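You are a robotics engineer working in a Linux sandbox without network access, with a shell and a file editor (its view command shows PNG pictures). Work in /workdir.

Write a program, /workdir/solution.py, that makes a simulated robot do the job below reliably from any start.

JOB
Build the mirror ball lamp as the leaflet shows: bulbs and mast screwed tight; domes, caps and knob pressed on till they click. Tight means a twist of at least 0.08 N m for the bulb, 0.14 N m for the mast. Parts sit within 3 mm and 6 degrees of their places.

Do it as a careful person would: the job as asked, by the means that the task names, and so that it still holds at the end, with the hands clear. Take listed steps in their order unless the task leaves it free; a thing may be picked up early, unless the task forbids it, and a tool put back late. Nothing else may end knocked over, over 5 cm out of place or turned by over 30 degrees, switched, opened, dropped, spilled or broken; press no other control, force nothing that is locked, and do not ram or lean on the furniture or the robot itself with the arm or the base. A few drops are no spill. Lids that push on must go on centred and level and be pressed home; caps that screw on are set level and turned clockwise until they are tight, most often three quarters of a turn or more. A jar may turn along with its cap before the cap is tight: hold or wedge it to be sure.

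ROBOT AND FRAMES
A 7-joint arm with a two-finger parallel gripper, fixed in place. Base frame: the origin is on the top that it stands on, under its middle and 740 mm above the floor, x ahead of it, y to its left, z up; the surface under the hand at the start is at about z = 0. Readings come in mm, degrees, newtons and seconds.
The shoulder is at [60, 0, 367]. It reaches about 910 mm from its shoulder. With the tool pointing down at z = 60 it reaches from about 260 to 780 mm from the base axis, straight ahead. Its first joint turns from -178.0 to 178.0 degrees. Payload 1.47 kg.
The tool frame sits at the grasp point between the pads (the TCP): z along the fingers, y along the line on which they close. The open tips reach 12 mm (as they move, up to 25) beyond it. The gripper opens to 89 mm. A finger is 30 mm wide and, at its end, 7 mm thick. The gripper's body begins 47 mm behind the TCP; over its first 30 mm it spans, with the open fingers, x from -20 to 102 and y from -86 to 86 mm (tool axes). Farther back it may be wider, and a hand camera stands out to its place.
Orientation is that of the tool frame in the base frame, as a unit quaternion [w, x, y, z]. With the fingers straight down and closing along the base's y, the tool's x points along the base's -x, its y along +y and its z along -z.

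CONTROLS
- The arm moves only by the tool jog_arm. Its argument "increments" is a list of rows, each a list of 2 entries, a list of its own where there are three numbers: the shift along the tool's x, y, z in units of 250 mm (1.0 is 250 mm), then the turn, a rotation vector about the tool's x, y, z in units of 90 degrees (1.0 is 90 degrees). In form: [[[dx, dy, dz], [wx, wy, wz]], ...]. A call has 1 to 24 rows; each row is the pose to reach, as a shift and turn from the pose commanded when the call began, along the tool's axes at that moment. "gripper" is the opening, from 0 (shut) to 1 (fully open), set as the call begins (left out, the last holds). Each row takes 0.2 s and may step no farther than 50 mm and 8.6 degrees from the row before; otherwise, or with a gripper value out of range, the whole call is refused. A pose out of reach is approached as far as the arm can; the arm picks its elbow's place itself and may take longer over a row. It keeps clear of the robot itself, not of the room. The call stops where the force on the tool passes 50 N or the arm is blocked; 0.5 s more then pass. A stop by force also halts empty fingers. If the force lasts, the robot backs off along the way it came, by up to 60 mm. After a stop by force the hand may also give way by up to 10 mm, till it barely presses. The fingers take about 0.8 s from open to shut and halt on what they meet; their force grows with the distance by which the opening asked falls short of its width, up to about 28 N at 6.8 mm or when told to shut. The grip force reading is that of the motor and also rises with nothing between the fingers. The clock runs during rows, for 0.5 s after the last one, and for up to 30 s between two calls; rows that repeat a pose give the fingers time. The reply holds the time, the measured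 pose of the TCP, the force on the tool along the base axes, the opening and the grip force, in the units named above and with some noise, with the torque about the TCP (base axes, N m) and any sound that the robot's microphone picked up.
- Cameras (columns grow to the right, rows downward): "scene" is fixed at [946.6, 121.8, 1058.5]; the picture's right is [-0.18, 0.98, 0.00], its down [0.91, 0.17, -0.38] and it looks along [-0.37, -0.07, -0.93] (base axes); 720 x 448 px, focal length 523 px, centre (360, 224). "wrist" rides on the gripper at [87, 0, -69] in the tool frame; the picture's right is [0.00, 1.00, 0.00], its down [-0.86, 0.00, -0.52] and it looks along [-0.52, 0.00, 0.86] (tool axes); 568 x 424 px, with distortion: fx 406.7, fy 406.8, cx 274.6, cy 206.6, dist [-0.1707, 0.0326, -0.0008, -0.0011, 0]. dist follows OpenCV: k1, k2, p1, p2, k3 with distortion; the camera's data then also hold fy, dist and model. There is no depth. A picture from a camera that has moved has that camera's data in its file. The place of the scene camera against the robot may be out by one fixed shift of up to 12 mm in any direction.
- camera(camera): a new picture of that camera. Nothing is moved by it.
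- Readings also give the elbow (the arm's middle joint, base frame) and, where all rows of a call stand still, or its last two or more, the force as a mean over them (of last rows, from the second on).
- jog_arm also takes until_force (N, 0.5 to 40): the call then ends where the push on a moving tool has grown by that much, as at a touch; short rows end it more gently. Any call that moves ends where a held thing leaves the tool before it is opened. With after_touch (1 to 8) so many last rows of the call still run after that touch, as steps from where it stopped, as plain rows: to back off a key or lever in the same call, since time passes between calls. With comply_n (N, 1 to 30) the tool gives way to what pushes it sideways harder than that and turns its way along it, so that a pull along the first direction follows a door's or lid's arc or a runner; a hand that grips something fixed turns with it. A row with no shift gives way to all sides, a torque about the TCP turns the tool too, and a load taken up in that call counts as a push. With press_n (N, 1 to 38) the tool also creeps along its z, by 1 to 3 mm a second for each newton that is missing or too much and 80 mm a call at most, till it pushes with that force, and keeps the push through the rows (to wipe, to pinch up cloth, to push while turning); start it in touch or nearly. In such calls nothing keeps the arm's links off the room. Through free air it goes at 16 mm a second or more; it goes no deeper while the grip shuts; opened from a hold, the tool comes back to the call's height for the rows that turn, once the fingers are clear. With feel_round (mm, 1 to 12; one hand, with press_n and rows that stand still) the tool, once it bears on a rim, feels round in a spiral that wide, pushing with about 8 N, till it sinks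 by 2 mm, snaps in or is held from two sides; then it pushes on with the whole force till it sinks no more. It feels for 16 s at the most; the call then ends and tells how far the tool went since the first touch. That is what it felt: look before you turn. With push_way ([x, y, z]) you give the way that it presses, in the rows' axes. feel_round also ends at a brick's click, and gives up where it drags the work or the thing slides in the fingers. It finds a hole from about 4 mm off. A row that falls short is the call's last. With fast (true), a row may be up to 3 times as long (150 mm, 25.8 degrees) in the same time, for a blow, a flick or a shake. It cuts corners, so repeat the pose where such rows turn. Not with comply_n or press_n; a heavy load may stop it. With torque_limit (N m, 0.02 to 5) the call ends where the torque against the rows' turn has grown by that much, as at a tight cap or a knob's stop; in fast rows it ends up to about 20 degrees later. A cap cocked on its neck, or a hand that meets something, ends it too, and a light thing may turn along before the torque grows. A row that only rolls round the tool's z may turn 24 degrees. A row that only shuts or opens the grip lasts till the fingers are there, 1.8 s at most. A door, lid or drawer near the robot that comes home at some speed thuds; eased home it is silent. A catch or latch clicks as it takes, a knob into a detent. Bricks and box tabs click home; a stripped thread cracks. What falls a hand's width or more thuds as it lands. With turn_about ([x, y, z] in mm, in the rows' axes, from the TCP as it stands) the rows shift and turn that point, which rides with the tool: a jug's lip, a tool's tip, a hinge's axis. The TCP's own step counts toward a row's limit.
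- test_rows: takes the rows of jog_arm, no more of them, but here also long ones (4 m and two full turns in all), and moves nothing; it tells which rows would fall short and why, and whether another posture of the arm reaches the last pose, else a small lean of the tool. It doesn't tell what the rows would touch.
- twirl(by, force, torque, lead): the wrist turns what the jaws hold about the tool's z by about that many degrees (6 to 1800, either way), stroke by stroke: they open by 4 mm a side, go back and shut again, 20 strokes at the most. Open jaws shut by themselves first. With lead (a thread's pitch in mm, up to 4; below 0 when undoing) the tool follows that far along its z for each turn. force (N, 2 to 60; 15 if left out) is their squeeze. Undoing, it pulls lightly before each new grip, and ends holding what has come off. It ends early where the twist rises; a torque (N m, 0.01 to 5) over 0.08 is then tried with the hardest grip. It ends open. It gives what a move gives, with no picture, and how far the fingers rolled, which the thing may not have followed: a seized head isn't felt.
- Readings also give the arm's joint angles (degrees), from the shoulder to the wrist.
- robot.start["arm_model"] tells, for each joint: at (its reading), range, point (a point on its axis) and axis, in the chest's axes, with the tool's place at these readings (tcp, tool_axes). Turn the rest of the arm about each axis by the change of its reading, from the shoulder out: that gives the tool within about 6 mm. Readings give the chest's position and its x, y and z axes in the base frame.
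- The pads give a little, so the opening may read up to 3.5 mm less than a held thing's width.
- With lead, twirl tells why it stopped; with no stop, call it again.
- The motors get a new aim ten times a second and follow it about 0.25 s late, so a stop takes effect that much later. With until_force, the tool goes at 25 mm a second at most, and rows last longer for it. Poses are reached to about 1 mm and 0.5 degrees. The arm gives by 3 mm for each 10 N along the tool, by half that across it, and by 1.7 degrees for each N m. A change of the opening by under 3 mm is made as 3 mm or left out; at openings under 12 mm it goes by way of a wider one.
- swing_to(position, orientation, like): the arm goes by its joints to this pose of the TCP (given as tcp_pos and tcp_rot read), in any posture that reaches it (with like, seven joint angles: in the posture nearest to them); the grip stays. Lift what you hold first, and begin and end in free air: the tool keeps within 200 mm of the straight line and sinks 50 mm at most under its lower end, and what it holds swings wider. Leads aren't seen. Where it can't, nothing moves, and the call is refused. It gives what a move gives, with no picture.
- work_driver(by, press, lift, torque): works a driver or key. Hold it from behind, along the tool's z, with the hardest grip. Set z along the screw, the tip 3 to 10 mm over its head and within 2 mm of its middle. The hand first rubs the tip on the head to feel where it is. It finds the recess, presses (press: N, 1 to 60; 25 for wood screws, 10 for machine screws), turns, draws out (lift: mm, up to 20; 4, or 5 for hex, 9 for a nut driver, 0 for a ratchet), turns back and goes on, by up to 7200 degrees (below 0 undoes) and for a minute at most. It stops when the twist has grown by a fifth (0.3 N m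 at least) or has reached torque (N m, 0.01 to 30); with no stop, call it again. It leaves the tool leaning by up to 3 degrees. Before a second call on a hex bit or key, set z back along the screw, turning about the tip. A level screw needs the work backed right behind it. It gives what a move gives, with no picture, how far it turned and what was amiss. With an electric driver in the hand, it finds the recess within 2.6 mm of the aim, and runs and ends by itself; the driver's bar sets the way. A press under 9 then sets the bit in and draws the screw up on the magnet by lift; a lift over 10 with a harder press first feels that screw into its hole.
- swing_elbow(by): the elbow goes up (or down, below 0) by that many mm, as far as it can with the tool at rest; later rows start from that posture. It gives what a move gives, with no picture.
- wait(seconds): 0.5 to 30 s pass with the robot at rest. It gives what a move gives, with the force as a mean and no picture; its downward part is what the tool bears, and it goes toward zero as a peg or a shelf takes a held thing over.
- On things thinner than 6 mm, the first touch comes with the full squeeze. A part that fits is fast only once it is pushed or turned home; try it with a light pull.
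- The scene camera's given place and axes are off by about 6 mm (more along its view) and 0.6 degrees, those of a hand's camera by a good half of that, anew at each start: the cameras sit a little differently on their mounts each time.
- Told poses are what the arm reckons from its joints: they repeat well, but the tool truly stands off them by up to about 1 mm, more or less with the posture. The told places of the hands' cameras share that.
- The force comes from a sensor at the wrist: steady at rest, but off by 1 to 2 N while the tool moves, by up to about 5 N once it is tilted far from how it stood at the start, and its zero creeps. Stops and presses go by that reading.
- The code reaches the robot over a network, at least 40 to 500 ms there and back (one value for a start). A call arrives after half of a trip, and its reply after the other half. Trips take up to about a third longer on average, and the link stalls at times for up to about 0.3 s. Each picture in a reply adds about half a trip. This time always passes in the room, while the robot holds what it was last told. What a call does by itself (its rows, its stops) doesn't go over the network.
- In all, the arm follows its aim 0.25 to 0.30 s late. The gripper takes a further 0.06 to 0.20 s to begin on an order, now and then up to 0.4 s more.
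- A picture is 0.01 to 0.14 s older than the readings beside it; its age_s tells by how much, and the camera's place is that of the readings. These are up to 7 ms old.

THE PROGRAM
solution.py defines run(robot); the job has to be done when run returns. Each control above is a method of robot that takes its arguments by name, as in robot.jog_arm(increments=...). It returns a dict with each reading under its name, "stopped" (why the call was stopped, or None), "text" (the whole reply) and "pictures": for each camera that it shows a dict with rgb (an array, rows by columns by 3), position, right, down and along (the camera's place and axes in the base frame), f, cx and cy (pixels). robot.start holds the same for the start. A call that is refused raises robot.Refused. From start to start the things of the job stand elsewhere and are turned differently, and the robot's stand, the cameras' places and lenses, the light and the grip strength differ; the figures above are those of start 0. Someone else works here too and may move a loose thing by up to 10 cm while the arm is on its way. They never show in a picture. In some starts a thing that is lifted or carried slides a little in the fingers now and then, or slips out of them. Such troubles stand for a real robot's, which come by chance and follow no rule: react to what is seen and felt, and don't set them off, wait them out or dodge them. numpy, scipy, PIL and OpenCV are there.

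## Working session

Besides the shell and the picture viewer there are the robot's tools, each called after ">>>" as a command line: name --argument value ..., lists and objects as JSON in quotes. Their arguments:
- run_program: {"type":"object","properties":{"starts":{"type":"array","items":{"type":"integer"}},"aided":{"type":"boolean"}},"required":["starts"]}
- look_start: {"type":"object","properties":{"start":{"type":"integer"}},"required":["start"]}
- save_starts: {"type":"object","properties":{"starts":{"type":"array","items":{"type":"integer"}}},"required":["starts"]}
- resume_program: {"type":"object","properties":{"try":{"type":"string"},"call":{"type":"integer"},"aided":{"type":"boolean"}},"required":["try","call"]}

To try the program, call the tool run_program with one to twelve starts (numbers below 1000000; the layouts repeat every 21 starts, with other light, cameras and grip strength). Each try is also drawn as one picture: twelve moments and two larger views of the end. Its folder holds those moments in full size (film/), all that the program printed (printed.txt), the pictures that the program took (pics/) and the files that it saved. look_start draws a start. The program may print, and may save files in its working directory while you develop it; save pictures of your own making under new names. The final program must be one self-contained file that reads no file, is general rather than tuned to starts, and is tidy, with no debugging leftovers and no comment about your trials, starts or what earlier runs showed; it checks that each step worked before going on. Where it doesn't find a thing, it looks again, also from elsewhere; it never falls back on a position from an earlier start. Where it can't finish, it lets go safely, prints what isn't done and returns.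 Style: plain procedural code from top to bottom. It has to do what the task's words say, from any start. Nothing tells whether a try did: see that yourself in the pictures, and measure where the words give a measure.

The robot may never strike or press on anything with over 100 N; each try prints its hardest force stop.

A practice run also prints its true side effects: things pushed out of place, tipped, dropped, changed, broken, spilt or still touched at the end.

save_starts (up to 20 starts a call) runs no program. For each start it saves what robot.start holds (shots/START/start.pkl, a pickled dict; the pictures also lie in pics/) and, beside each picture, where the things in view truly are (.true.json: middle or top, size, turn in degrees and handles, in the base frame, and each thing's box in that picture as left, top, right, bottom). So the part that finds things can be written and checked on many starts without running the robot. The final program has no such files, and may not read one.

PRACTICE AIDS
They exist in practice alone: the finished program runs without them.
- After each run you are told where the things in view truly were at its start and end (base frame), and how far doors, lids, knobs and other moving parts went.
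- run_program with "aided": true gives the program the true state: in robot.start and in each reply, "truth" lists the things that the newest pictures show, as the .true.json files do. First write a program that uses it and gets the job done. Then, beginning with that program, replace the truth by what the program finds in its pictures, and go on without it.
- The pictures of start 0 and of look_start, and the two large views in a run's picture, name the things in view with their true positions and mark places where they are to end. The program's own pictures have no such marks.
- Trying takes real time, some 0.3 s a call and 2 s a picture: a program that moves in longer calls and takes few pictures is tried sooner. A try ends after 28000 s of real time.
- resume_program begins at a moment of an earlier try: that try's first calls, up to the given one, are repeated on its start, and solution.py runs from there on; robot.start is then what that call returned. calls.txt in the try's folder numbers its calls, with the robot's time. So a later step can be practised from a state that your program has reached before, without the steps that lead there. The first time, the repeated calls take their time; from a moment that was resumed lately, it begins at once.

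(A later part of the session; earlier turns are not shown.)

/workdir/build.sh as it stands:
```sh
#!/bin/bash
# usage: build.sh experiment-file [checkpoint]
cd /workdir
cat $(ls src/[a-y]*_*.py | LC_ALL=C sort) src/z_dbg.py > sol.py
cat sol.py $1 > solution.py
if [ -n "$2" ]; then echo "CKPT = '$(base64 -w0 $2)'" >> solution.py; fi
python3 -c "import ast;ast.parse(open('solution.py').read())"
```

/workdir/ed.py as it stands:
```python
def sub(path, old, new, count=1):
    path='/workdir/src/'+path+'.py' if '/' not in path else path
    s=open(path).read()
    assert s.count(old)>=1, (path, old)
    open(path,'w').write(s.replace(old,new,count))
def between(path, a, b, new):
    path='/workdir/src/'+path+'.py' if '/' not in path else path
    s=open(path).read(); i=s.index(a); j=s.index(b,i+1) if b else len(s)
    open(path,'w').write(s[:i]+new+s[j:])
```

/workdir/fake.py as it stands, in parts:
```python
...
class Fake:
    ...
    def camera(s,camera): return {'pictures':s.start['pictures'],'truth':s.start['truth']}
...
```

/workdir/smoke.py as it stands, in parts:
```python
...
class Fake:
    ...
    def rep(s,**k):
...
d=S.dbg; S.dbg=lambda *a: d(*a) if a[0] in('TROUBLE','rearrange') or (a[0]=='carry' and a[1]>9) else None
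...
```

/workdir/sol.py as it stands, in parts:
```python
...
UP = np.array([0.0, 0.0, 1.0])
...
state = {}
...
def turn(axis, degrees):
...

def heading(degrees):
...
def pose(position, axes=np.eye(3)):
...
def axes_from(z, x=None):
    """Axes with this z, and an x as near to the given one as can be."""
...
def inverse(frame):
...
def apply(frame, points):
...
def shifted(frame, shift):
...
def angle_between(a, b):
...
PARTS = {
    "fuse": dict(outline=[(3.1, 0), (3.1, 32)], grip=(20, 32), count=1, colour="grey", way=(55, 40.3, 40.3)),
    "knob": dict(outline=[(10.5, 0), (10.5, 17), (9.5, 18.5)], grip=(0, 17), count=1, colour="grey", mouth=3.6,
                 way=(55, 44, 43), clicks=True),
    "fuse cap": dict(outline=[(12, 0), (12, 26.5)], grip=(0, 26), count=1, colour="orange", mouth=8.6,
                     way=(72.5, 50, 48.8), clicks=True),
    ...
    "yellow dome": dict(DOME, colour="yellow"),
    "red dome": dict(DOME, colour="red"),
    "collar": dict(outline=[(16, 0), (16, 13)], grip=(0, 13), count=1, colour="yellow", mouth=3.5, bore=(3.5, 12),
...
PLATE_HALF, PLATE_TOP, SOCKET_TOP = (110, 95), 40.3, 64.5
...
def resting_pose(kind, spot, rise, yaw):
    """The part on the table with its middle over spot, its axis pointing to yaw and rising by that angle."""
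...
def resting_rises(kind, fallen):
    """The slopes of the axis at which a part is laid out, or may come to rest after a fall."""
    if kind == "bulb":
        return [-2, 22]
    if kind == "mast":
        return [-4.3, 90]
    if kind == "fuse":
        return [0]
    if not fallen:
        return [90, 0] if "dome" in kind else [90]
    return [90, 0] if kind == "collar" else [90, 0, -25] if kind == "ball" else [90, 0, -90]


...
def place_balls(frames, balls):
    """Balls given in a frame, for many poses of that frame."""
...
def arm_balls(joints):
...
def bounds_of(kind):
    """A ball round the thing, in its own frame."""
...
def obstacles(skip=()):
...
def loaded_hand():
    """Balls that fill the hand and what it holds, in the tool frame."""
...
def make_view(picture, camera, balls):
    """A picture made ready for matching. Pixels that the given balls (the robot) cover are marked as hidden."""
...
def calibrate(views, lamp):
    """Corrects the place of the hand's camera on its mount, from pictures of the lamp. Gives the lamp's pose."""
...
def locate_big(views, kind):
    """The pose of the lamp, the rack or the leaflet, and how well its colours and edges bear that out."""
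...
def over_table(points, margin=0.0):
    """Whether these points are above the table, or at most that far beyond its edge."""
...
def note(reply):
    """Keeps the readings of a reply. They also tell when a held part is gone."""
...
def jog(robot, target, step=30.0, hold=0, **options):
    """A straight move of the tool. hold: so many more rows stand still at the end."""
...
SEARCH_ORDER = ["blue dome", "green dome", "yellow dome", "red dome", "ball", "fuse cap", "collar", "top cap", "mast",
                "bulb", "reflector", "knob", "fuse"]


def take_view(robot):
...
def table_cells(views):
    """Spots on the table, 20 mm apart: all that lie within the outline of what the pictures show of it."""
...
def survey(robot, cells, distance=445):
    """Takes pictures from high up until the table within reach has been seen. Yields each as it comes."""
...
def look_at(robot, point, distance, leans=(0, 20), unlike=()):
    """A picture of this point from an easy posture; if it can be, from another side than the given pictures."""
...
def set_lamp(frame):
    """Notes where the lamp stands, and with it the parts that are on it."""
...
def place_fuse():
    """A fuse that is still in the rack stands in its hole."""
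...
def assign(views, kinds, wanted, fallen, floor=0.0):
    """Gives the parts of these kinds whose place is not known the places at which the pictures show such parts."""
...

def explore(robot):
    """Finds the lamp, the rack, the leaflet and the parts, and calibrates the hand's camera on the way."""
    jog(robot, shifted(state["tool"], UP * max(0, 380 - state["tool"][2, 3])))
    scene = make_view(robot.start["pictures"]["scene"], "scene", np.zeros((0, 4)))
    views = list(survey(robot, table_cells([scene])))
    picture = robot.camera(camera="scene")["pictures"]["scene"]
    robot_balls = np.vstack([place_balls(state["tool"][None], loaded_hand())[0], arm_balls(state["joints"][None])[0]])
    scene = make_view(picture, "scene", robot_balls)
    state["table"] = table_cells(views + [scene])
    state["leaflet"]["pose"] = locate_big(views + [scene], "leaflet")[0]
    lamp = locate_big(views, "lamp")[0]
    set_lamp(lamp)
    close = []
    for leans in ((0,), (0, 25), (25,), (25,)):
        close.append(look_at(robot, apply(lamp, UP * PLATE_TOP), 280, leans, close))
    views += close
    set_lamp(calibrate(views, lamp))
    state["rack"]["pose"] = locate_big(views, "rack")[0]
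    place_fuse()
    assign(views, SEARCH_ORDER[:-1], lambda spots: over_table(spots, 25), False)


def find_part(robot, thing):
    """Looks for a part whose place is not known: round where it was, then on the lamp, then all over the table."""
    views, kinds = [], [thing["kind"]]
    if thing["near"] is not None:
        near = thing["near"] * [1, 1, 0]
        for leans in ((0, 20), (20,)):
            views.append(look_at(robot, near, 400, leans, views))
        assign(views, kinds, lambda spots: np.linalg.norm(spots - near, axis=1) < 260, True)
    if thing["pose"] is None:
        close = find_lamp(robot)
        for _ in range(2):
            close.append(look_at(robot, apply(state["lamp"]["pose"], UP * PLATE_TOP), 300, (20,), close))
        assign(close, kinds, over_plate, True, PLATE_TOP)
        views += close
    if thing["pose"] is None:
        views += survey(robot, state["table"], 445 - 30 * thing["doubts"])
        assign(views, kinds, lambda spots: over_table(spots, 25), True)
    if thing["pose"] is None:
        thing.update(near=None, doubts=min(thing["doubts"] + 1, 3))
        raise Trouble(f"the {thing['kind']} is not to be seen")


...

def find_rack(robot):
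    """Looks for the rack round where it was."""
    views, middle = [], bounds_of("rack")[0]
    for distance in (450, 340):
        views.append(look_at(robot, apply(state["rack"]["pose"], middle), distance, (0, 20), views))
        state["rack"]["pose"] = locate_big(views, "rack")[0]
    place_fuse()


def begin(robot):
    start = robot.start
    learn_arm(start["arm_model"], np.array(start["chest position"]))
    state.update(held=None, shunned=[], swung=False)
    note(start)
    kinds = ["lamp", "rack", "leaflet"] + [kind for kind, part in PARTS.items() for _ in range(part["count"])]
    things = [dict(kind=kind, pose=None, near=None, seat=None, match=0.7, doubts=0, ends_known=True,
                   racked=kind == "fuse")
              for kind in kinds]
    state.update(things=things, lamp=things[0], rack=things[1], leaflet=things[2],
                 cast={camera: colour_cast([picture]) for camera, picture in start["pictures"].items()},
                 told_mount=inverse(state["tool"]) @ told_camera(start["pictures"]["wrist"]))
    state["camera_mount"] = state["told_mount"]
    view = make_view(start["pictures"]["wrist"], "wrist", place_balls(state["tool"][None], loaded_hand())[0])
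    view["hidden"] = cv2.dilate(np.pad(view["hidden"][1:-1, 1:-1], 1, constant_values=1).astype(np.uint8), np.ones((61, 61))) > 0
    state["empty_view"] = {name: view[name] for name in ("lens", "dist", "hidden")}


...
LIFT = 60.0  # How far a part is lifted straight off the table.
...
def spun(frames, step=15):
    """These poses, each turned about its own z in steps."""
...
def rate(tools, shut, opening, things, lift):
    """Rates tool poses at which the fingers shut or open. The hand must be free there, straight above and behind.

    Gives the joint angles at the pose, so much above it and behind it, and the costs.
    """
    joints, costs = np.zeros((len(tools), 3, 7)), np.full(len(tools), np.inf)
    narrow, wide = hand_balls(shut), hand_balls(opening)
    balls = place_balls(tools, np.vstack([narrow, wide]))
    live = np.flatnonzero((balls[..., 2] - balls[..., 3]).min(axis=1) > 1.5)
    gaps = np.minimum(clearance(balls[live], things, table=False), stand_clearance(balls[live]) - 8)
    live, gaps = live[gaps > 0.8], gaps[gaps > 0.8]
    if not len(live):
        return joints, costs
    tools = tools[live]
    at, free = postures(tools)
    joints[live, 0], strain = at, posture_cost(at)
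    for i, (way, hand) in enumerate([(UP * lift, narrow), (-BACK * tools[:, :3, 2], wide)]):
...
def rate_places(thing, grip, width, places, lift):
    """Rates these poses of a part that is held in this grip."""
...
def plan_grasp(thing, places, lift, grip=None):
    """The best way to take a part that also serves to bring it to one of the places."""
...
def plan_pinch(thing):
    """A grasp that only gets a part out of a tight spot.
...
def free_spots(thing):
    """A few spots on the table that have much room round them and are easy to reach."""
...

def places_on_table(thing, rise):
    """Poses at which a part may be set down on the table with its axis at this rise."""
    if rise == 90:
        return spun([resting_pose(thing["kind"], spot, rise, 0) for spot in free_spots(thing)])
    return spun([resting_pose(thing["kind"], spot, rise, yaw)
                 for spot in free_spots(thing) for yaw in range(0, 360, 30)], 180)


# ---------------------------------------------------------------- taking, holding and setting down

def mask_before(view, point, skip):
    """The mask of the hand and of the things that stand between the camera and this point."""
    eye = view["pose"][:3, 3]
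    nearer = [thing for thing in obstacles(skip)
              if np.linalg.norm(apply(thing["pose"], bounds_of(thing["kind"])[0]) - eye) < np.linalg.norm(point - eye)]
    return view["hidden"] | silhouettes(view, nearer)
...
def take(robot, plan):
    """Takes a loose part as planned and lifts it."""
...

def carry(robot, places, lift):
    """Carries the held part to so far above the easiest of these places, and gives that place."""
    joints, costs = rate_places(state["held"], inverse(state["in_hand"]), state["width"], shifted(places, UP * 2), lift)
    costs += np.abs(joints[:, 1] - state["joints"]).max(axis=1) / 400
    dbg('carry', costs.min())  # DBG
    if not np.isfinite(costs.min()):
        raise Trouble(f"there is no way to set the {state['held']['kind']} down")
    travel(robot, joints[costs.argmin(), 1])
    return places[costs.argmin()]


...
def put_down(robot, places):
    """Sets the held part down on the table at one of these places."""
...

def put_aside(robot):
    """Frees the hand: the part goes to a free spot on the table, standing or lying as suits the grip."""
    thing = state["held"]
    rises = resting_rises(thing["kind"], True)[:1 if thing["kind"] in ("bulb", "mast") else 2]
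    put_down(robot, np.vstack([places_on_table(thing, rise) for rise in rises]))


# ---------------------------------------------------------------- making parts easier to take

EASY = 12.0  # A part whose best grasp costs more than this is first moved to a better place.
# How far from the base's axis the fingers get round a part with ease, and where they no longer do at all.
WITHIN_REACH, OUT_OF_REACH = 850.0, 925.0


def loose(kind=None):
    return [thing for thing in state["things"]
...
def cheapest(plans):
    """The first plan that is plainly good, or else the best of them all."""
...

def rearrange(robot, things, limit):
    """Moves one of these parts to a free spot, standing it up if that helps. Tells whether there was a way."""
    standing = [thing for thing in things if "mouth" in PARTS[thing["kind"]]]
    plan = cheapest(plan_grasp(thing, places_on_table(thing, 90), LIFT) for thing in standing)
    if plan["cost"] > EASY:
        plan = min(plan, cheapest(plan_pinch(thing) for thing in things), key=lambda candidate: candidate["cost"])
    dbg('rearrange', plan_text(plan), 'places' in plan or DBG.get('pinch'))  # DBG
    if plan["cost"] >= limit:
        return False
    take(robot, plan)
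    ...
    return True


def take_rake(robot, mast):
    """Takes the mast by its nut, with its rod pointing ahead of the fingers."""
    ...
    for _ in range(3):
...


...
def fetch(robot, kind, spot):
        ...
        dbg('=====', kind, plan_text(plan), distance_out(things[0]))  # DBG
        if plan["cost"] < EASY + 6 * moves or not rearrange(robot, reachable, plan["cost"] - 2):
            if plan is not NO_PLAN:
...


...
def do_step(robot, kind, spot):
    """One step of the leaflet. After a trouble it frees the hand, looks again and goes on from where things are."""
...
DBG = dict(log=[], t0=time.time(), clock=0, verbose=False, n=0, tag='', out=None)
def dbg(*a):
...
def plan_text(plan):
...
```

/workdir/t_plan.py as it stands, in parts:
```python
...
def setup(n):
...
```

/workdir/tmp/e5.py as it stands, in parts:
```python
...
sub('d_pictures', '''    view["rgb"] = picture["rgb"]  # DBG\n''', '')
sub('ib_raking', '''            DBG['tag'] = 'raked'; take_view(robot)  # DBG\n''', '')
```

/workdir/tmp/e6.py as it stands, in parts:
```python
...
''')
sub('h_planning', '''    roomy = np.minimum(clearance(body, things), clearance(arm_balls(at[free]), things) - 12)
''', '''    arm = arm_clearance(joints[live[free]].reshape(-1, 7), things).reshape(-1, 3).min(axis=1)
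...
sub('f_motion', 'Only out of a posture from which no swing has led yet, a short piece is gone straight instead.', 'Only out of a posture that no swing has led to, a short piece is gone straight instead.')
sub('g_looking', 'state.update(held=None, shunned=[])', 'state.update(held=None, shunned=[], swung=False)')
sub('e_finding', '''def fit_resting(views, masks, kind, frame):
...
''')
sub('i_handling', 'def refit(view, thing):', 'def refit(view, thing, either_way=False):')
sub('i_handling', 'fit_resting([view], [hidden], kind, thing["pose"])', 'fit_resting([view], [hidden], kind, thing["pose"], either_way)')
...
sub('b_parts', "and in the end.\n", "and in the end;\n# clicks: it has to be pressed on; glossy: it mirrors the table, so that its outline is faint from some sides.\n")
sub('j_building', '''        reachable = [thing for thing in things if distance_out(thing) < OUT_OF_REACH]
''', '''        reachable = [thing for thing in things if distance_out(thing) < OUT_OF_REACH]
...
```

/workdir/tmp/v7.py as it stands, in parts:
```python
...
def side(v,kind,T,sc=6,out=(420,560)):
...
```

```bash
cd /workdir && grep -n -B14 -A14 "no way to set" runs/027_start74/dbg.txt | cut -c1-210; echo; grep -n -B10 -A14 "no way to take" runs/027_start84/dbg.txt | cut -c1-210
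```

```text
96-211|387 down [-70.3,-54.7,49.3] [-0.2,-0.1,0.6]
97-214|390 lamp [-0.27,0.01,0.1] edges 0.97 share 0.3 1
98-214|390 seated reflector [0.17,-0.08,0.04] [0.72,1.0,1.0] err -
99-214|390 checkpoint before 7 bulb
100-214|390 ===== bulb c6.4/sl70/tilt2/o18 504.3
101-218|400 refit bulb [-0.05,0.59,0.4] turn 6.0 score 0.68 of 0.75 err -
102-223|408 grip bulb 26.0 expected 25.6 F [-0.1,-0.2,0.2]
103-224|410 carry 3.9
104-229|421 lamp [0.04,0.51,0.0] edges 0.47 share 0.02 3
105-231|423 lamp [0.38,-0.31,0.52] edges 0.98 share 0.66 1
106-231|423 carry 3.6
107-233|426 lamp [-0.3,2.8,-0.1] edges 0.58 share 0.02 3
108-233|426 held bulb foot [2.7,10.6,2.5] turn 17.8 [0.54,0.55,0.54,0.51,0.67,0.49,0.63,0.24] err -
109-233|426 carry inf
110:233|426 TROUBLE there is no way to set the bulb down
111-233|426 checkpoint trouble
112-233|426 carry 0.7
113-236|432 held bulb foot [-0.01,0.24,0.1] turn 0.27 [0.92,0.82,0.81,0.21,0.56,0.6,0.47,0.49] err -
114-239|440    . z 33.1 F [0.1,-0.2,0.5] T [0.04,0.02,-0.01] w 26.0 {'stopped': 'row 15: touch'}
115-239|440 put bulb [-0.4,0.48,0.67] [0.0,0.0,0.6]
116-245|449 assign bulb [0.87,0.47]
117-245|449 ===== bulb c4.0/sl60/tilt10/o18 465.0
118-248|455 refit bulb [-0.56,-0.11,0.16] turn 2.5 score 0.57 of 0.75 err -
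119-248|455 TROUBLE the bulb is not where it was
120-248|455 checkpoint trouble
121-252|460 assign bulb [0.87,0.43]
122-252|460 ===== bulb c6.2/sl70/tilt22/o18 464.8
123-257|473 refit bulb [-0.3,-0.23,-0.13] turn 1.2 score 0.89 of 0.75 err -
124-264|485 grip bulb 25.6 expected 25.6 F [0.6,0.1,-0.4]

168-359|774 lamp [0.05,-0.13,-0.41] edges 0.98 share 0.29 1
169-359|774 seated bulb [-0.09,0.16,-0.07] [0.65,0.93,1.0] err -
170-365|842    . z 100.6 F [-0.4,0.5,0.6] T [-0.08,-0.07,0.01] w 38.0 {'stopped': 'the twist at the wrist rose to the torque asked for','fingers rolled': 916.0,'strokes': 7}
171-365|842 twirled 7.2
172-367|844 lamp [-0.05,0.0,0.06] edges 0.98 share 0.4 1
173-367|844 seated bulb [0.26,0.02,0.11] [0.77,0.66,1.0] err -
174-367|844 checkpoint before 11 mast
175-367|844 ===== mast NONE 446.1
176-367|844 rearrange NONE None
177-367|844 rearrange NONE None
178:367|844 TROUBLE there is no way to take the mast
179-367|844 checkpoint trouble
180-372|851 assign mast [0.31]
181-375|857 lamp [0.0,-0.46,0.21] edges 0.97 share 0.56 1
182-379|864 assign mast [0.35,0.14]
183-402|900 assign mast [0.59,0.35]
184-402|900 ===== mast c10.4/sl70/tilt24/o18 787.7
185-406|912 refit mast [-0.22,-0.84,0.33] turn 0.47 score 0.85 of 0.59 err -
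186-413|922 grip mast 14.0 expected 14.0 F [-0.3,0.4,0.7]
187-414|923 carry 5.5
188-419|935 lamp [-0.16,0.45,0.1] edges 0.98 share 0.29 1
189-419|935 held mast foot [-0.49,0.06,0.21] turn 0.39 [0.91,0.79,0.78,0.76,0.58,0.59,0.72,0.12] err -
190-425|944    . z 103.6 F [-0.8,0.7,1.1] T [-0.05,0.02,0.01] w 14.0 {'stopped': 'row 11: touch'}
191-425|944 down [0.0,-0.4,52.6] [0.2,0.1,1.3]
192-431|953 lamp [0.32,-0.19,-0.05] edges 0.98 share 0.51 1
```

```bash
cd /workdir && cat > tmp/e.py <<'EOF'
from ed import *
between('g_looking','def explore','def find_part','''def find_big(robot, views, kind, more=()):
    """The pose of the lamp, the rack or the leaflet. Surveys the table again while the pictures leave it in doubt."""
    for distance in (500, 470, 445):
        frame, support = locate_big([*views, *more], kind)
        if support > CONVINCING[kind]:
            return frame
        views += survey(robot, state["table"], distance)
    return locate_big([*views, *more], kind)[0]


def explore(robot):
    """Finds the lamp, the rack, the leaflet and the parts, and calibrates the hand's camera on the way."""
    jog(robot, shifted(state["tool"], UP * max(0, 380 - state["tool"][2, 3])))
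    scene = make_view(robot.start["pictures"]["scene"], "scene", np.zeros((0, 4)))
    views = list(survey(robot, table_cells([scene])))
    picture = robot.camera(camera="scene")["pictures"]["scene"]
    robot_balls = np.vstack([place_balls(state["tool"][None], loaded_hand())[0], arm_balls(state["joints"][None])[0]])
    scene = make_view(picture, "scene", robot_balls)
    state["table"] = table_cells(views + [scene])
    lamp = find_big(robot, views, "lamp")
    set_lamp(calibrate(views, lamp))
    state["leaflet"]["pose"] = find_big(robot, views, "leaflet", [scene])
    close = []
    for leans in ((0,), (0, 25), (25,), (25,)):
        close.append(look_at(robot, apply(state["lamp"]["pose"], UP * PLATE_TOP), 280, leans, close))
    views += close
    set_lamp(calibrate(views, state["lamp"]["pose"]))
    frame, support = locate_big(views, "leaflet")
    if support > CONVINCING["leaflet"]:
        state["leaflet"]["pose"] = frame
    state["rack"]["pose"] = find_big(robot, views, "rack")
    place_fuse()
    assign(views, SEARCH_ORDER[:-1], lambda spots: over_table(spots, 25), False)


''')
sub('g_looking','''                "bulb", "reflector", "knob", "fuse"]
''','''                "bulb", "reflector", "knob", "fuse"]
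CONVINCING = {"lamp": 0.15, "rack": 0.6, "leaflet": 0.31}  # The least support at which a big thing counts as found.
''')
between('g_looking','def find_rack','def begin','''def find_rack(robot):
    """Looks for the rack, first round where it was."""
    views, middle = [], apply(state["rack"]["pose"], bounds_of("rack")[0])
    for distance in (450, 360):
        views.append(look_at(robot, middle, distance, (0, 20), views))
    state["rack"]["pose"] = find_big(robot, views, "rack")
    place_fuse()


''')
between('i_handling','def put_aside',None,'''def put_aside(robot):
    """Frees the hand: the part goes to a free spot on the table, standing or lying as suits the grip.

    If neither does, it is let go from fingers that point straight down, as low over the table as can be.
    """
    thing = state["held"]
    rises = resting_rises(thing["kind"], True)[:1 if thing["kind"] in ("bulb", "mast") else 2]
    places = np.vstack([places_on_table(thing, rise) for rise in rises])
    if not np.isfinite(rate_carry(places, LIFT)[1].min()):
        height = loaded_hand()[:, 2:].sum(axis=1).max() + 1
        places = spun([pose(spot + UP * height, turn([0, 1, 0], 180)) for spot in free_spots(thing)]) @ state["in_hand"]
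    put_down(robot, places)


''')
sub('i_handling','''def carry(robot, places, lift):
    """Carries the held part to so far above the easiest of these places, and gives that place."""
    joints, costs = rate_places(state["held"], inverse(state["in_hand"]), state["width"], shifted(places, UP * 2), lift)
''','''def rate_carry(places, lift):
    return rate_places(state["held"], inverse(state["in_hand"]), state["width"], shifted(places, UP * 2), lift)


def carry(robot, places, lift):
    """Carries the held part to so far above the easiest of these places, and gives that place."""
    joints, costs = rate_carry(places, lift)
''')
sub('b_parts','''    if kind == "fuse":
        return [0]
''','''    if kind == "fuse":
        return [0, 90]
''')
EOF
PYTHONPATH=. python3 tmp/e.py; ./build.sh empty.py; cat smoke.py; cat vw.py | head -40
```

```text
"""Kinematics-only dry run of the building logic (no physics, pictures ignored)."""
from t_plan import *
from scipy.spatial.transform import Rotation
class Fake:
    class Refused(Exception): pass
    def __init__(s): s.q=np.array([0,-5,0,110,0,75,0.]); s.w=89.; s.clock=0; s.T=S.tool_poses(s.q[None])[0]; s.tq=0
    def rep(s,**k):
        x,y,z,w=Rotation.from_matrix(s.T[:3,:3]).as_quat()
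        return {'clock':s.clock,'tcp_pos':s.T[:3,3].tolist(),'tcp_rot':[w,x,y,z],'joint angles':s.q.tolist(),'width':s.w,'ft_force':[0,0,0],'ft_torque':[0,0,s.tq],'stopped':None,**k}
    def goto(s,T):
        q,ok=S.solve_joints(T[None],s.q[None],rounds=12,settle=0); s.q=q[0]; s.T=T
        if not ok[0]: print('   unreachable in jog',s.q.round())
    def jog_arm(s,increments,gripper=None,press_n=None,turn_about=None,**k):
        assert 1<=len(increments)<=24
        json.dumps([increments,gripper,k,turn_about]); T0=s.T
        if gripper is not None: s.w=max(gripper*89,WIDTH[0] if gripper==0 else 0); s.tq=0
        if turn_about: s.tq+=.1; return s.rep()
        d,r=increments[-1]; s.goto(T0@S.pose(np.array(d)*250,S.turn_matrix(np.array(r)*90))); s.clock+=.2*len(increments)+.6
        return s.rep(**(dict(heard='snap') if press_n else {}))
    def swing_to(s,position,orientation,like):
        s.clock+=np.abs(s.q-like).max()/40+.6; s.q=np.array(like); s.T=S.tool_poses(s.q[None])[0]; return s.rep()
    def wait(s,seconds): return s.rep()
    def twirl(s,**k): return s.rep(stopped='torque asked for')
WIDTH=[0]
grasp=S.grasp
def grasp2(robot,plan): WIDTH[0]=plan['width']; return grasp(robot,plan)
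S.grasp=grasp2; hf=S.holds_fast; S.holds_fast=lambda r,u: hf(r,u) or True
S.take_view=lambda r:None; S.refit=S.refit_rack=lambda v,t:True; S.refit_lamp=lambda v:True; S.refit_held=lambda v:0; S.check_seated=lambda r,t:None
d=S.dbg; S.dbg=lambda *a: d(*a) if a[0] in('TROUBLE','rearrange') or (a[0]=='carry' and a[1]>9) else None
travel=S.travel
def travel2(r,b):
    try: travel(r,b)
    except S.Trouble:
        pickle.dump((S.state['joints'],b,S.dbg_state()),open(f'tmp/route{n}.pkl','wb')); raise
S.travel=travel2
def fp(r,t): pickle.dump(S.dbg_state(),open(f'tmp/stuck{n}.pkl','wb')); raise SystemExit('stuck')
S.lose=lambda t: fp(0,t)
for n in map(int,sys.argv[1:]):
    known=setup(n); t0=time.time()
    for t in known: t.update(near=None,doubts=0,ends_known=True,racked=t['kind']=='fuse')
    r=Fake(); S.note(r.rep()); print('layout',n,flush=True)
    for kind,spot in S.STEPS:
        if not S.do_step(r,kind,spot): print('FAILED',kind); break
    print('  t',round(time.time()-t0),'clock',round(r.clock),flush=True)
"""view saved views: vw.py run [tag-substring ...] -> tmp/o.png"""
import sys,pickle,numpy as np,cv2,glob
import sol as S
from mont import mont
def entries(run):
    p=glob.glob(f'/workdir/runs/{run}*/views.pkl')[0]; out=[]
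    with open(p,'rb') as f:
        while True:
            try: out.append(pickle.load(f))
            except EOFError: return out
def view_of(e):
    S.state.update(e['state']); pic=dict(e['pic'],rgb=cv2.imdecode(e['png'],1))
    return S.make_view(pic,'wrist',S.place_balls(S.state['tool'][None],S.loaded_hand())[0])
if __name__=='__main__':
    E=entries(sys.argv[1]); ims=[]
    for e in E:
        if any(t in e['tag'] or t==str(e['n']) for t in sys.argv[2:]):
            im=cv2.imdecode(e['png'],1)[:,:,::-1].copy(); cv2.putText(im,f"{e['n']} {e['tag']}",(5,20),0,.6,(0,255,255),2); ims.append(im)
    cv2.imwrite('tmp/o.png',mont(ims,min(3,len(ims))))
    print(len(ims))
```

```bash
cd /workdir && cat > smoke2.py <<'EOF'
"""Kinematic dry run with parts in fallen poses."""
import sys
args=sys.argv[1:]; sys.argv=sys.argv[:1]
exec(open('smoke.py').read().replace("S.refit=S.refit_rack=lambda v,t:True","S.refit=S.refit_rack=lambda v,t,*a:True"))
S.dbg=lambda *a: d(*a) if a[0] in('TROUBLE','rearrange','=====') else None
S.look_at=lambda *a:None
class Stuck(Exception): pass
def lose(t): raise Stuck()
S.lose=lose
n=int(args[0]); rng=np.random.default_rng(int(args[1]))
CASES=[('fuse',0),('fuse',90),('knob',0),('knob',-90),('fuse cap',0),('fuse cap',-90),('reflector',0),('reflector',-90),('mast',90),('collar',0),('ball',0),('ball',-25),('top cap',0),('top cap',-90),('red dome',-90)]
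for kind,rise in CASES:
    if args[2:] and kind not in args[2:]: continue
    known=setup(n); t0=time.time()
    for t in known: t.update(near=None,doubts=0,ends_known=True,racked=t['kind']=='fuse')
    r=Fake(); S.note(r.rep()); S.state['swung']=False
    for k,spot in S.STEPS:
        if k==kind: break
        t=S.loose(k)[0]; t.update(seat=S.pose([*spot,S.PARTS[k]['way'][2]]),racked=False); S.set_lamp(S.state['lamp']['pose'])
    for t in S.loose(kind)[1:]: S.state['things'][:]=[x for x in S.state['things'] if x is not t]
    t=S.loose(kind)[0]; t['racked']=False
    t['pose']=S.resting_pose(kind,S.free_spots(t)[1],rise,rng.uniform(0,360))
    print('##',kind,rise,flush=True)
    try: ok=S.do_step(r,kind,spot)
    except Stuck: ok='stuck'
    print('   ->',ok,round(time.time()-t0),flush=True)
EOF
(python3 smoke2.py 9 1 > tmp/b0.txt 2>&1 & python3 smoke.py 9 3 > tmp/b1.txt 2>&1; wait); cat tmp/b0.txt tmp/b1.txt | cut -c1-140
```

```text
## fuse 0
0|0 ===== fuse NONE 386.3
0|0 rearrange NONE None
0|0 rearrange NONE None
   -> stuck 14
## fuse 90
0|0 ===== fuse c2.6/sl-0/tilt0/o18 386.3
   -> True 4
## knob 0
0|0 ===== knob c9.6/sl80/tilt10/o18 386.3
   -> True 3
## knob -90
0|0 ===== knob NONE 386.3
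0|0 rearrange c2.2/sl-180/tilt0/o14 (0,0,14,np.float64(21.0),0.0)
0|21 ===== knob NONE 386.3
0|21 rearrange c1.9/sl-180/tilt0/o14 (0,0,14,np.float64(21.0),0.0)
0|38 ===== knob NONE 386.3
0|38 rearrange c1.9/sl-180/tilt0/o14 (0,0,14,np.float64(21.0),0.0)
0|56 ===== knob NONE 386.3
0|56 rearrange c1.9/sl-180/tilt0/o14 (0,0,14,np.float64(21.0),0.0)
0|74 ===== knob NONE 386.3
0|74 rearrange c1.9/sl-180/tilt0/o14 (0,0,14,np.float64(21.0),0.0)
   -> stuck 23
## fuse cap 0
0|0 ===== fuse cap c16.8/sl70/tilt25/o7 386.3
0|0 rearrange c2.0/sl-90/tilt0/o14 (0,0,14,np.float64(24.0),0.0)
0|20 ===== fuse cap NONE 386.3
0|20 rearrange c2.0/sl-90/tilt0/o14 (0,0,14,np.float64(24.0),0.0)
0|38 ===== fuse cap NONE 386.3
0|38 rearrange c2.0/sl-90/tilt0/o14 (0,0,14,np.float64(24.0),0.0)
0|55 ===== fuse cap NONE 386.3
0|55 rearrange c2.0/sl-90/tilt0/o14 (0,0,14,np.float64(24.0),0.0)
0|73 ===== fuse cap NONE 386.3
0|73 rearrange c2.0/sl-90/tilt0/o14 (0,0,14,np.float64(24.0),0.0)
   -> stuck 45
## fuse cap -90
0|0 ===== fuse cap NONE 386.3
0|0 rearrange c2.1/sl-180/tilt0/o14 (0,0,14,np.float64(24.0),0.0)
0|20 ===== fuse cap NONE 386.3
0|20 rearrange c2.0/sl-180/tilt0/o14 (0,0,14,np.float64(24.0),0.0)
0|38 ===== fuse cap NONE 386.3
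0|38 rearrange c2.0/sl-180/tilt0/o14 (0,0,14,np.float64(24.0),0.0)
0|56 ===== fuse cap NONE 386.3
0|56 rearrange c2.0/sl-180/tilt0/o14 (0,0,14,np.float64(24.0),0.0)
0|74 ===== fuse cap NONE 386.3
0|74 rearrange c2.0/sl-180/tilt0/o14 (0,0,14,np.float64(24.0),0.0)
   -> stuck 25
## reflector 0
0|0 ===== reflector c8.9/sl60/tilt30/o18 386.3
   -> True 4
## reflector -90
0|0 ===== reflector NONE 386.3
0|0 rearrange c2.8/sl-180/tilt0/o14 (0,0,14,np.float64(38.8),0.0)
0|20 ===== reflector NONE 386.3
0|20 rearrange c1.8/sl-180/tilt0/o14 (0,0,14,np.float64(38.8),0.0)
0|41 ===== reflector NONE 386.3
0|41 rearrange c1.8/sl-180/tilt0/o14 (0,0,14,np.float64(38.8),0.0)
0|59 ===== reflector NONE 386.3
0|59 rearrange c1.8/sl-180/tilt0/o14 (0,0,14,np.float64(38.8),0.0)
0|77 ===== reflector NONE 386.3
0|77 rearrange c1.8/sl-180/tilt0/o14 (0,0,14,np.float64(38.8),0.0)
   -> stuck 20
## mast 90
0|0 ===== mast c5.2/sl-30/tilt30/o18 432.7
   -> True 5
## collar 0
0|0 ===== collar c4.8/sl60/tilt30/o18 432.7
   -> True 4
## ball 0
0|0 ===== ball c5.9/sl60/tilt30/o18 432.7
   -> True 2
## ball -25
0|0 ===== ball c10.1/sl80/tilt35/o18 432.7
   -> True 2
## top cap 0
0|0 ===== top cap c8.7/sl80/tilt10/o18 432.7
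   -> True 4
## top cap -90
0|0 ===== top cap NONE 432.7
0|0 rearrange c2.2/sl-180/tilt0/o14 (0,0,14,np.float64(16.0),0.0)
0|19 ===== top cap NONE 432.7
0|19 rearrange c2.0/sl-180/tilt0/o14 (0,0,14,np.float64(16.0),0.0)
0|37 ===== top cap NONE 432.7
0|37 rearrange c2.0/sl-180/tilt0/o14 (0,0,14,np.float64(16.0),0.0)
0|55 ===== top cap NONE 432.7
0|55 rearrange c2.0/sl-180/tilt0/o14 (0,0,14,np.float64(16.0),0.0)
0|73 ===== top cap NONE 432.7
0|73 rearrange c2.0/sl-180/tilt0/o14 (0,0,14,np.float64(16.0),0.0)
   -> stuck 25
## red dome -90
0|0 ===== red dome NONE 432.7
0|0 rearrange c2.4/sl160/tilt20/o14 (0,0,14,np.float64(50.0),0.0)
0|24 ===== red dome c6.1/sl80/tilt10/o18 449.4
   -> True 7
layout 9
  t 80 clock 582
layout 3
  t 83 clock 559
```

```bash
cd /workdir && grep -h "slipped" runs/*/dbg.txt | sed 's/.*TROUBLE//' | sort | uniq -c; grep -l "slipped" runs/*/dbg.txt; ls runs | wc -l; cat > tmp/e.py <<'EOF'
from ed import *
sub('h_planning',"live = np.flatnonzero((balls[..., 2] - balls[..., 3]).min(axis=1) > 1.5)","live = np.flatnonzero((balls[..., 2] - balls[..., 3]).min(axis=1) > 1.3)")
between('ib_raking','def rearrange','def take_rake','''def rearrange(robot, things, limit, easy=EASY):
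    """Moves one of these parts to a free spot, turning it toward upright if it can. Tells whether there was a way."""
    plan = cheapest(plan_grasp(thing, places_on_table(thing, 0 if thing["pose"][2, 2] < -0.7 else 90), LIFT)
                    for thing in things if "mouth" in PARTS[thing["kind"]])
    if plan["cost"] > easy:
        plan = min(plan, cheapest(plan_pinch(thing) for thing in things), key=lambda candidate: candidate["cost"])
    dbg('rearrange', plan_text(plan), 'places' in plan or DBG.get('pinch'))  # DBG
    if plan["cost"] >= limit:
        return False
    take(robot, plan)
    put_down(robot, plan["places"]) if "places" in plan else put_aside(robot)
    return True


''')
sub('j_building','''        if plan["cost"] < EASY + 6 * moves or not rearrange(robot, reachable, plan["cost"] - 2):''','''        easy = EASY + 6 * moves
        if plan["cost"] < easy or not rearrange(robot, reachable, plan["cost"] - 2, easy):''')
EOF
PYTHONPATH=. python3 tmp/e.py; ./build.sh empty.py; (python3 smoke2.py 9 1 fuse knob "fuse cap" > tmp/b0.txt 2>&1 & python3 smoke2.py 9 1 reflector "top cap" > tmp/b1.txt 2>&1; wait); cat tmp/b0.txt tmp/b1.txt | cut -c1-140
```

```text
      1  the ball slipped out of the fingers
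      1  the blue dome slipped out of the fingers
      2  the bulb slipped out of the fingers
      1  the green dome slipped out of the fingers
runs/022_start21/dbg.txt
runs/022_start34/dbg.txt
runs/026_start71/dbg.txt
runs/027_start84/dbg.txt
72
## fuse 0
0|0 ===== fuse NONE 386.3
0|0 rearrange c4.1/sl90/tilt0/o14 (0,0,14,np.float64(6.2),0.0)
0|21 ===== fuse NONE 386.3
0|21 rearrange c4.1/sl90/tilt0/o14 (0,0,14,np.float64(6.2),0.0)
0|38 ===== fuse NONE 386.3
0|38 rearrange c4.1/sl90/tilt0/o14 (0,0,14,np.float64(6.2),0.0)
0|56 ===== fuse NONE 386.3
0|56 rearrange c4.1/sl90/tilt0/o14 (0,0,14,np.float64(6.2),0.0)
0|73 ===== fuse NONE 386.3
0|73 rearrange c4.1/sl90/tilt0/o14 (0,0,14,np.float64(6.2),0.0)
   -> stuck 18
## fuse 90
0|0 ===== fuse c2.6/sl-0/tilt0/o18 386.3
   -> True 4
## knob 0
0|0 ===== knob c9.4/sl70/tilt20/o18 386.3
   -> True 4
## knob -90
0|0 ===== knob NONE 386.3
0|0 rearrange c11.7/sl-110/tilt70/o18 True
0|26 ===== knob c8.2/sl70/tilt20/o18 432.7
   -> True 6
## fuse cap 0
0|0 ===== fuse cap c15.3/sl70/tilt25/o18 386.3
0|0 rearrange c2.0/sl-90/tilt0/o14 (0,0,14,np.float64(24.0),0.0)
0|20 ===== fuse cap NONE 386.3
0|20 rearrange c2.0/sl-90/tilt0/o14 (0,0,14,np.float64(24.0),0.0)
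0|38 ===== fuse cap NONE 386.3
0|38 rearrange c2.0/sl-90/tilt0/o14 (0,0,14,np.float64(24.0),0.0)
0|55 ===== fuse cap NONE 386.3
0|55 rearrange c2.0/sl-90/tilt0/o14 (0,0,14,np.float64(24.0),0.0)
0|73 ===== fuse cap NONE 386.3
0|73 rearrange c2.0/sl-90/tilt0/o14 (0,0,14,np.float64(24.0),0.0)
   -> stuck 37
## fuse cap -90
0|0 ===== fuse cap NONE 386.3
0|0 rearrange c7.4/sl150/tilt30/o18 True
0|24 ===== fuse cap c8.6/sl60/tilt30/o18 432.7
   -> True 6
## reflector 0
0|0 ===== reflector c9.4/sl60/tilt30/o18 386.3
   -> True 4
## reflector -90
0|0 ===== reflector NONE 386.3
0|0 rearrange c7.5/sl-120/tilt60/o18 True
0|26 ===== reflector c11.3/sl60/tilt30/o18 432.7
   -> True 7
## top cap 0
0|0 ===== top cap c8.0/sl80/tilt10/o18 432.7
   -> True 3
## top cap -90
0|0 ===== top cap NONE 432.7
0|0 rearrange c2.2/sl-180/tilt0/o14 (0,0,14,np.float64(16.0),0.0)
0|19 ===== top cap NONE 432.7
0|19 rearrange c2.0/sl-180/tilt0/o14 (0,0,14,np.float64(16.0),0.0)
0|37 ===== top cap NONE 432.7
0|37 rearrange c2.0/sl-180/tilt0/o14 (0,0,14,np.float64(16.0),0.0)
0|55 ===== top cap NONE 432.7
0|55 rearrange c2.0/sl-180/tilt0/o14 (0,0,14,np.float64(16.0),0.0)
0|72 ===== top cap NONE 432.7
0|72 rearrange c2.0/sl-180/tilt0/o14 (0,0,14,np.float64(16.0),0.0)
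   -> stuck 30
```

```bash
cd /workdir && cat > tmp/e.py <<'EOF'
from ed import *
between('h_planning','def places_on_table',None,'''def places_on_table(thing, rise):
    """Poses at which a part may be set down on the table with its axis at this rise.

    A part that lies is turned so that a hand that leans toward its top can take it again.
    """
    kind, spots = thing["kind"], free_spots(thing)
    if rise == 90:
        return spun([resting_pose(kind, spot, rise, 0) for spot in spots])
    ways = list(itertools.product(spots, range(0, 360, 30)))
    hands = [pose(spot + UP * 50, axes_from(-UP - 0.7 * heading(yaw), heading(yaw))) for spot, yaw in ways]
    costs = rate(np.array(hands), 50, 70, obstacles([thing]), LIFT)[1]
    return spun([resting_pose(kind, spot, rise, yaw) for (spot, yaw), cost in zip(ways, costs) if cost <= np.median(costs)], 180)


''')
sub('ib_raking','''    plan = cheapest(plan_grasp(thing, places_on_table(thing, 0 if thing["pose"][2, 2] < -0.7 else 90), LIFT)
                    for thing in things if "mouth" in PARTS[thing["kind"]])
''','''    plan = cheapest(plan_grasp(thing, righted_places(thing), LIFT) for thing in things if "mouth" in PARTS[thing["kind"]])
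''')
sub('ib_raking','''def rearrange(''','''def righted_places(thing):
    """Places at which a part stands; for one that is upside down, places close above which it is let go on its side."""
    return places_on_table(thing, 90) if thing["pose"][2, 2] > -0.7 else shifted(places_on_table(thing, 0), UP * 5)


def rearrange(''')
sub('/workdir/smoke2.py','''S.look_at=lambda *a:None
''','''S.look_at=lambda *a:None
def rf(v,t,*a):
    t['pose']=S.shifted(t['pose'],S.UP*(S.resting_pose(t['kind'],(0,0),90-S.angle_between(t['pose'][:3,2],S.UP),0)-t['pose'])[2,3]); return True
S.refit=rf
''')
EOF
PYTHONPATH=. python3 tmp/e.py; ./build.sh empty.py; (python3 smoke2.py 9 1 "fuse cap" "top cap" > tmp/b0.txt 2>&1 & python3 smoke2.py 3 2 "fuse cap" knob "top cap" > tmp/b1.txt 2>&1; wait); cat tmp/b0.txt tmp/b1.txt | cut -c1-140
```

```text
## fuse cap 0
0|0 ===== fuse cap c7.1/sl60/tilt30/o18 386.3
   -> True 5
## fuse cap -90
0|0 ===== fuse cap NONE 386.3
0|0 rearrange c6.2/sl150/tilt30/o18 True
0|24 ===== fuse cap c6.4/sl60/tilt30/o18 432.7
   -> True 8
## top cap 0
0|0 ===== top cap c8.0/sl80/tilt10/o18 432.7
   -> True 4
## top cap -90
0|0 ===== top cap NONE 432.7
0|0 rearrange c9.4/sl-120/tilt60/o18 True
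0|26 ===== top cap c7.1/sl70/tilt20/o18 432.7
   -> True 10
## knob 0
0|0 ===== knob c7.6/sl70/tilt20/o18 375.8
   -> True 3
## knob -90
0|0 ===== knob NONE 375.8
0|0 rearrange c6.7/sl150/tilt30/o18 True
0|24 ===== knob c7.0/sl60/tilt30/o18 461.7
   -> True 7
## fuse cap 0
0|0 ===== fuse cap c7.0/sl60/tilt30/o18 375.8
   -> True 5
## fuse cap -90
0|0 ===== fuse cap NONE 375.8
0|0 rearrange c6.1/sl150/tilt30/o18 True
0|23 ===== fuse cap c6.3/sl60/tilt30/o18 461.7
   -> True 9
## top cap 0
0|0 ===== top cap c8.7/sl80/tilt10/o18 440.5
   -> True 4
## top cap -90
0|0 ===== top cap NONE 440.5
0|0 rearrange c9.3/sl-120/tilt60/o18 True
0|26 ===== top cap c7.2/sl70/tilt20/o18 440.5
   -> True 8
```

```bash
cd /workdir && ./build.sh empty.py && cp -r src bak/src_028
```

```text
(no output)
```

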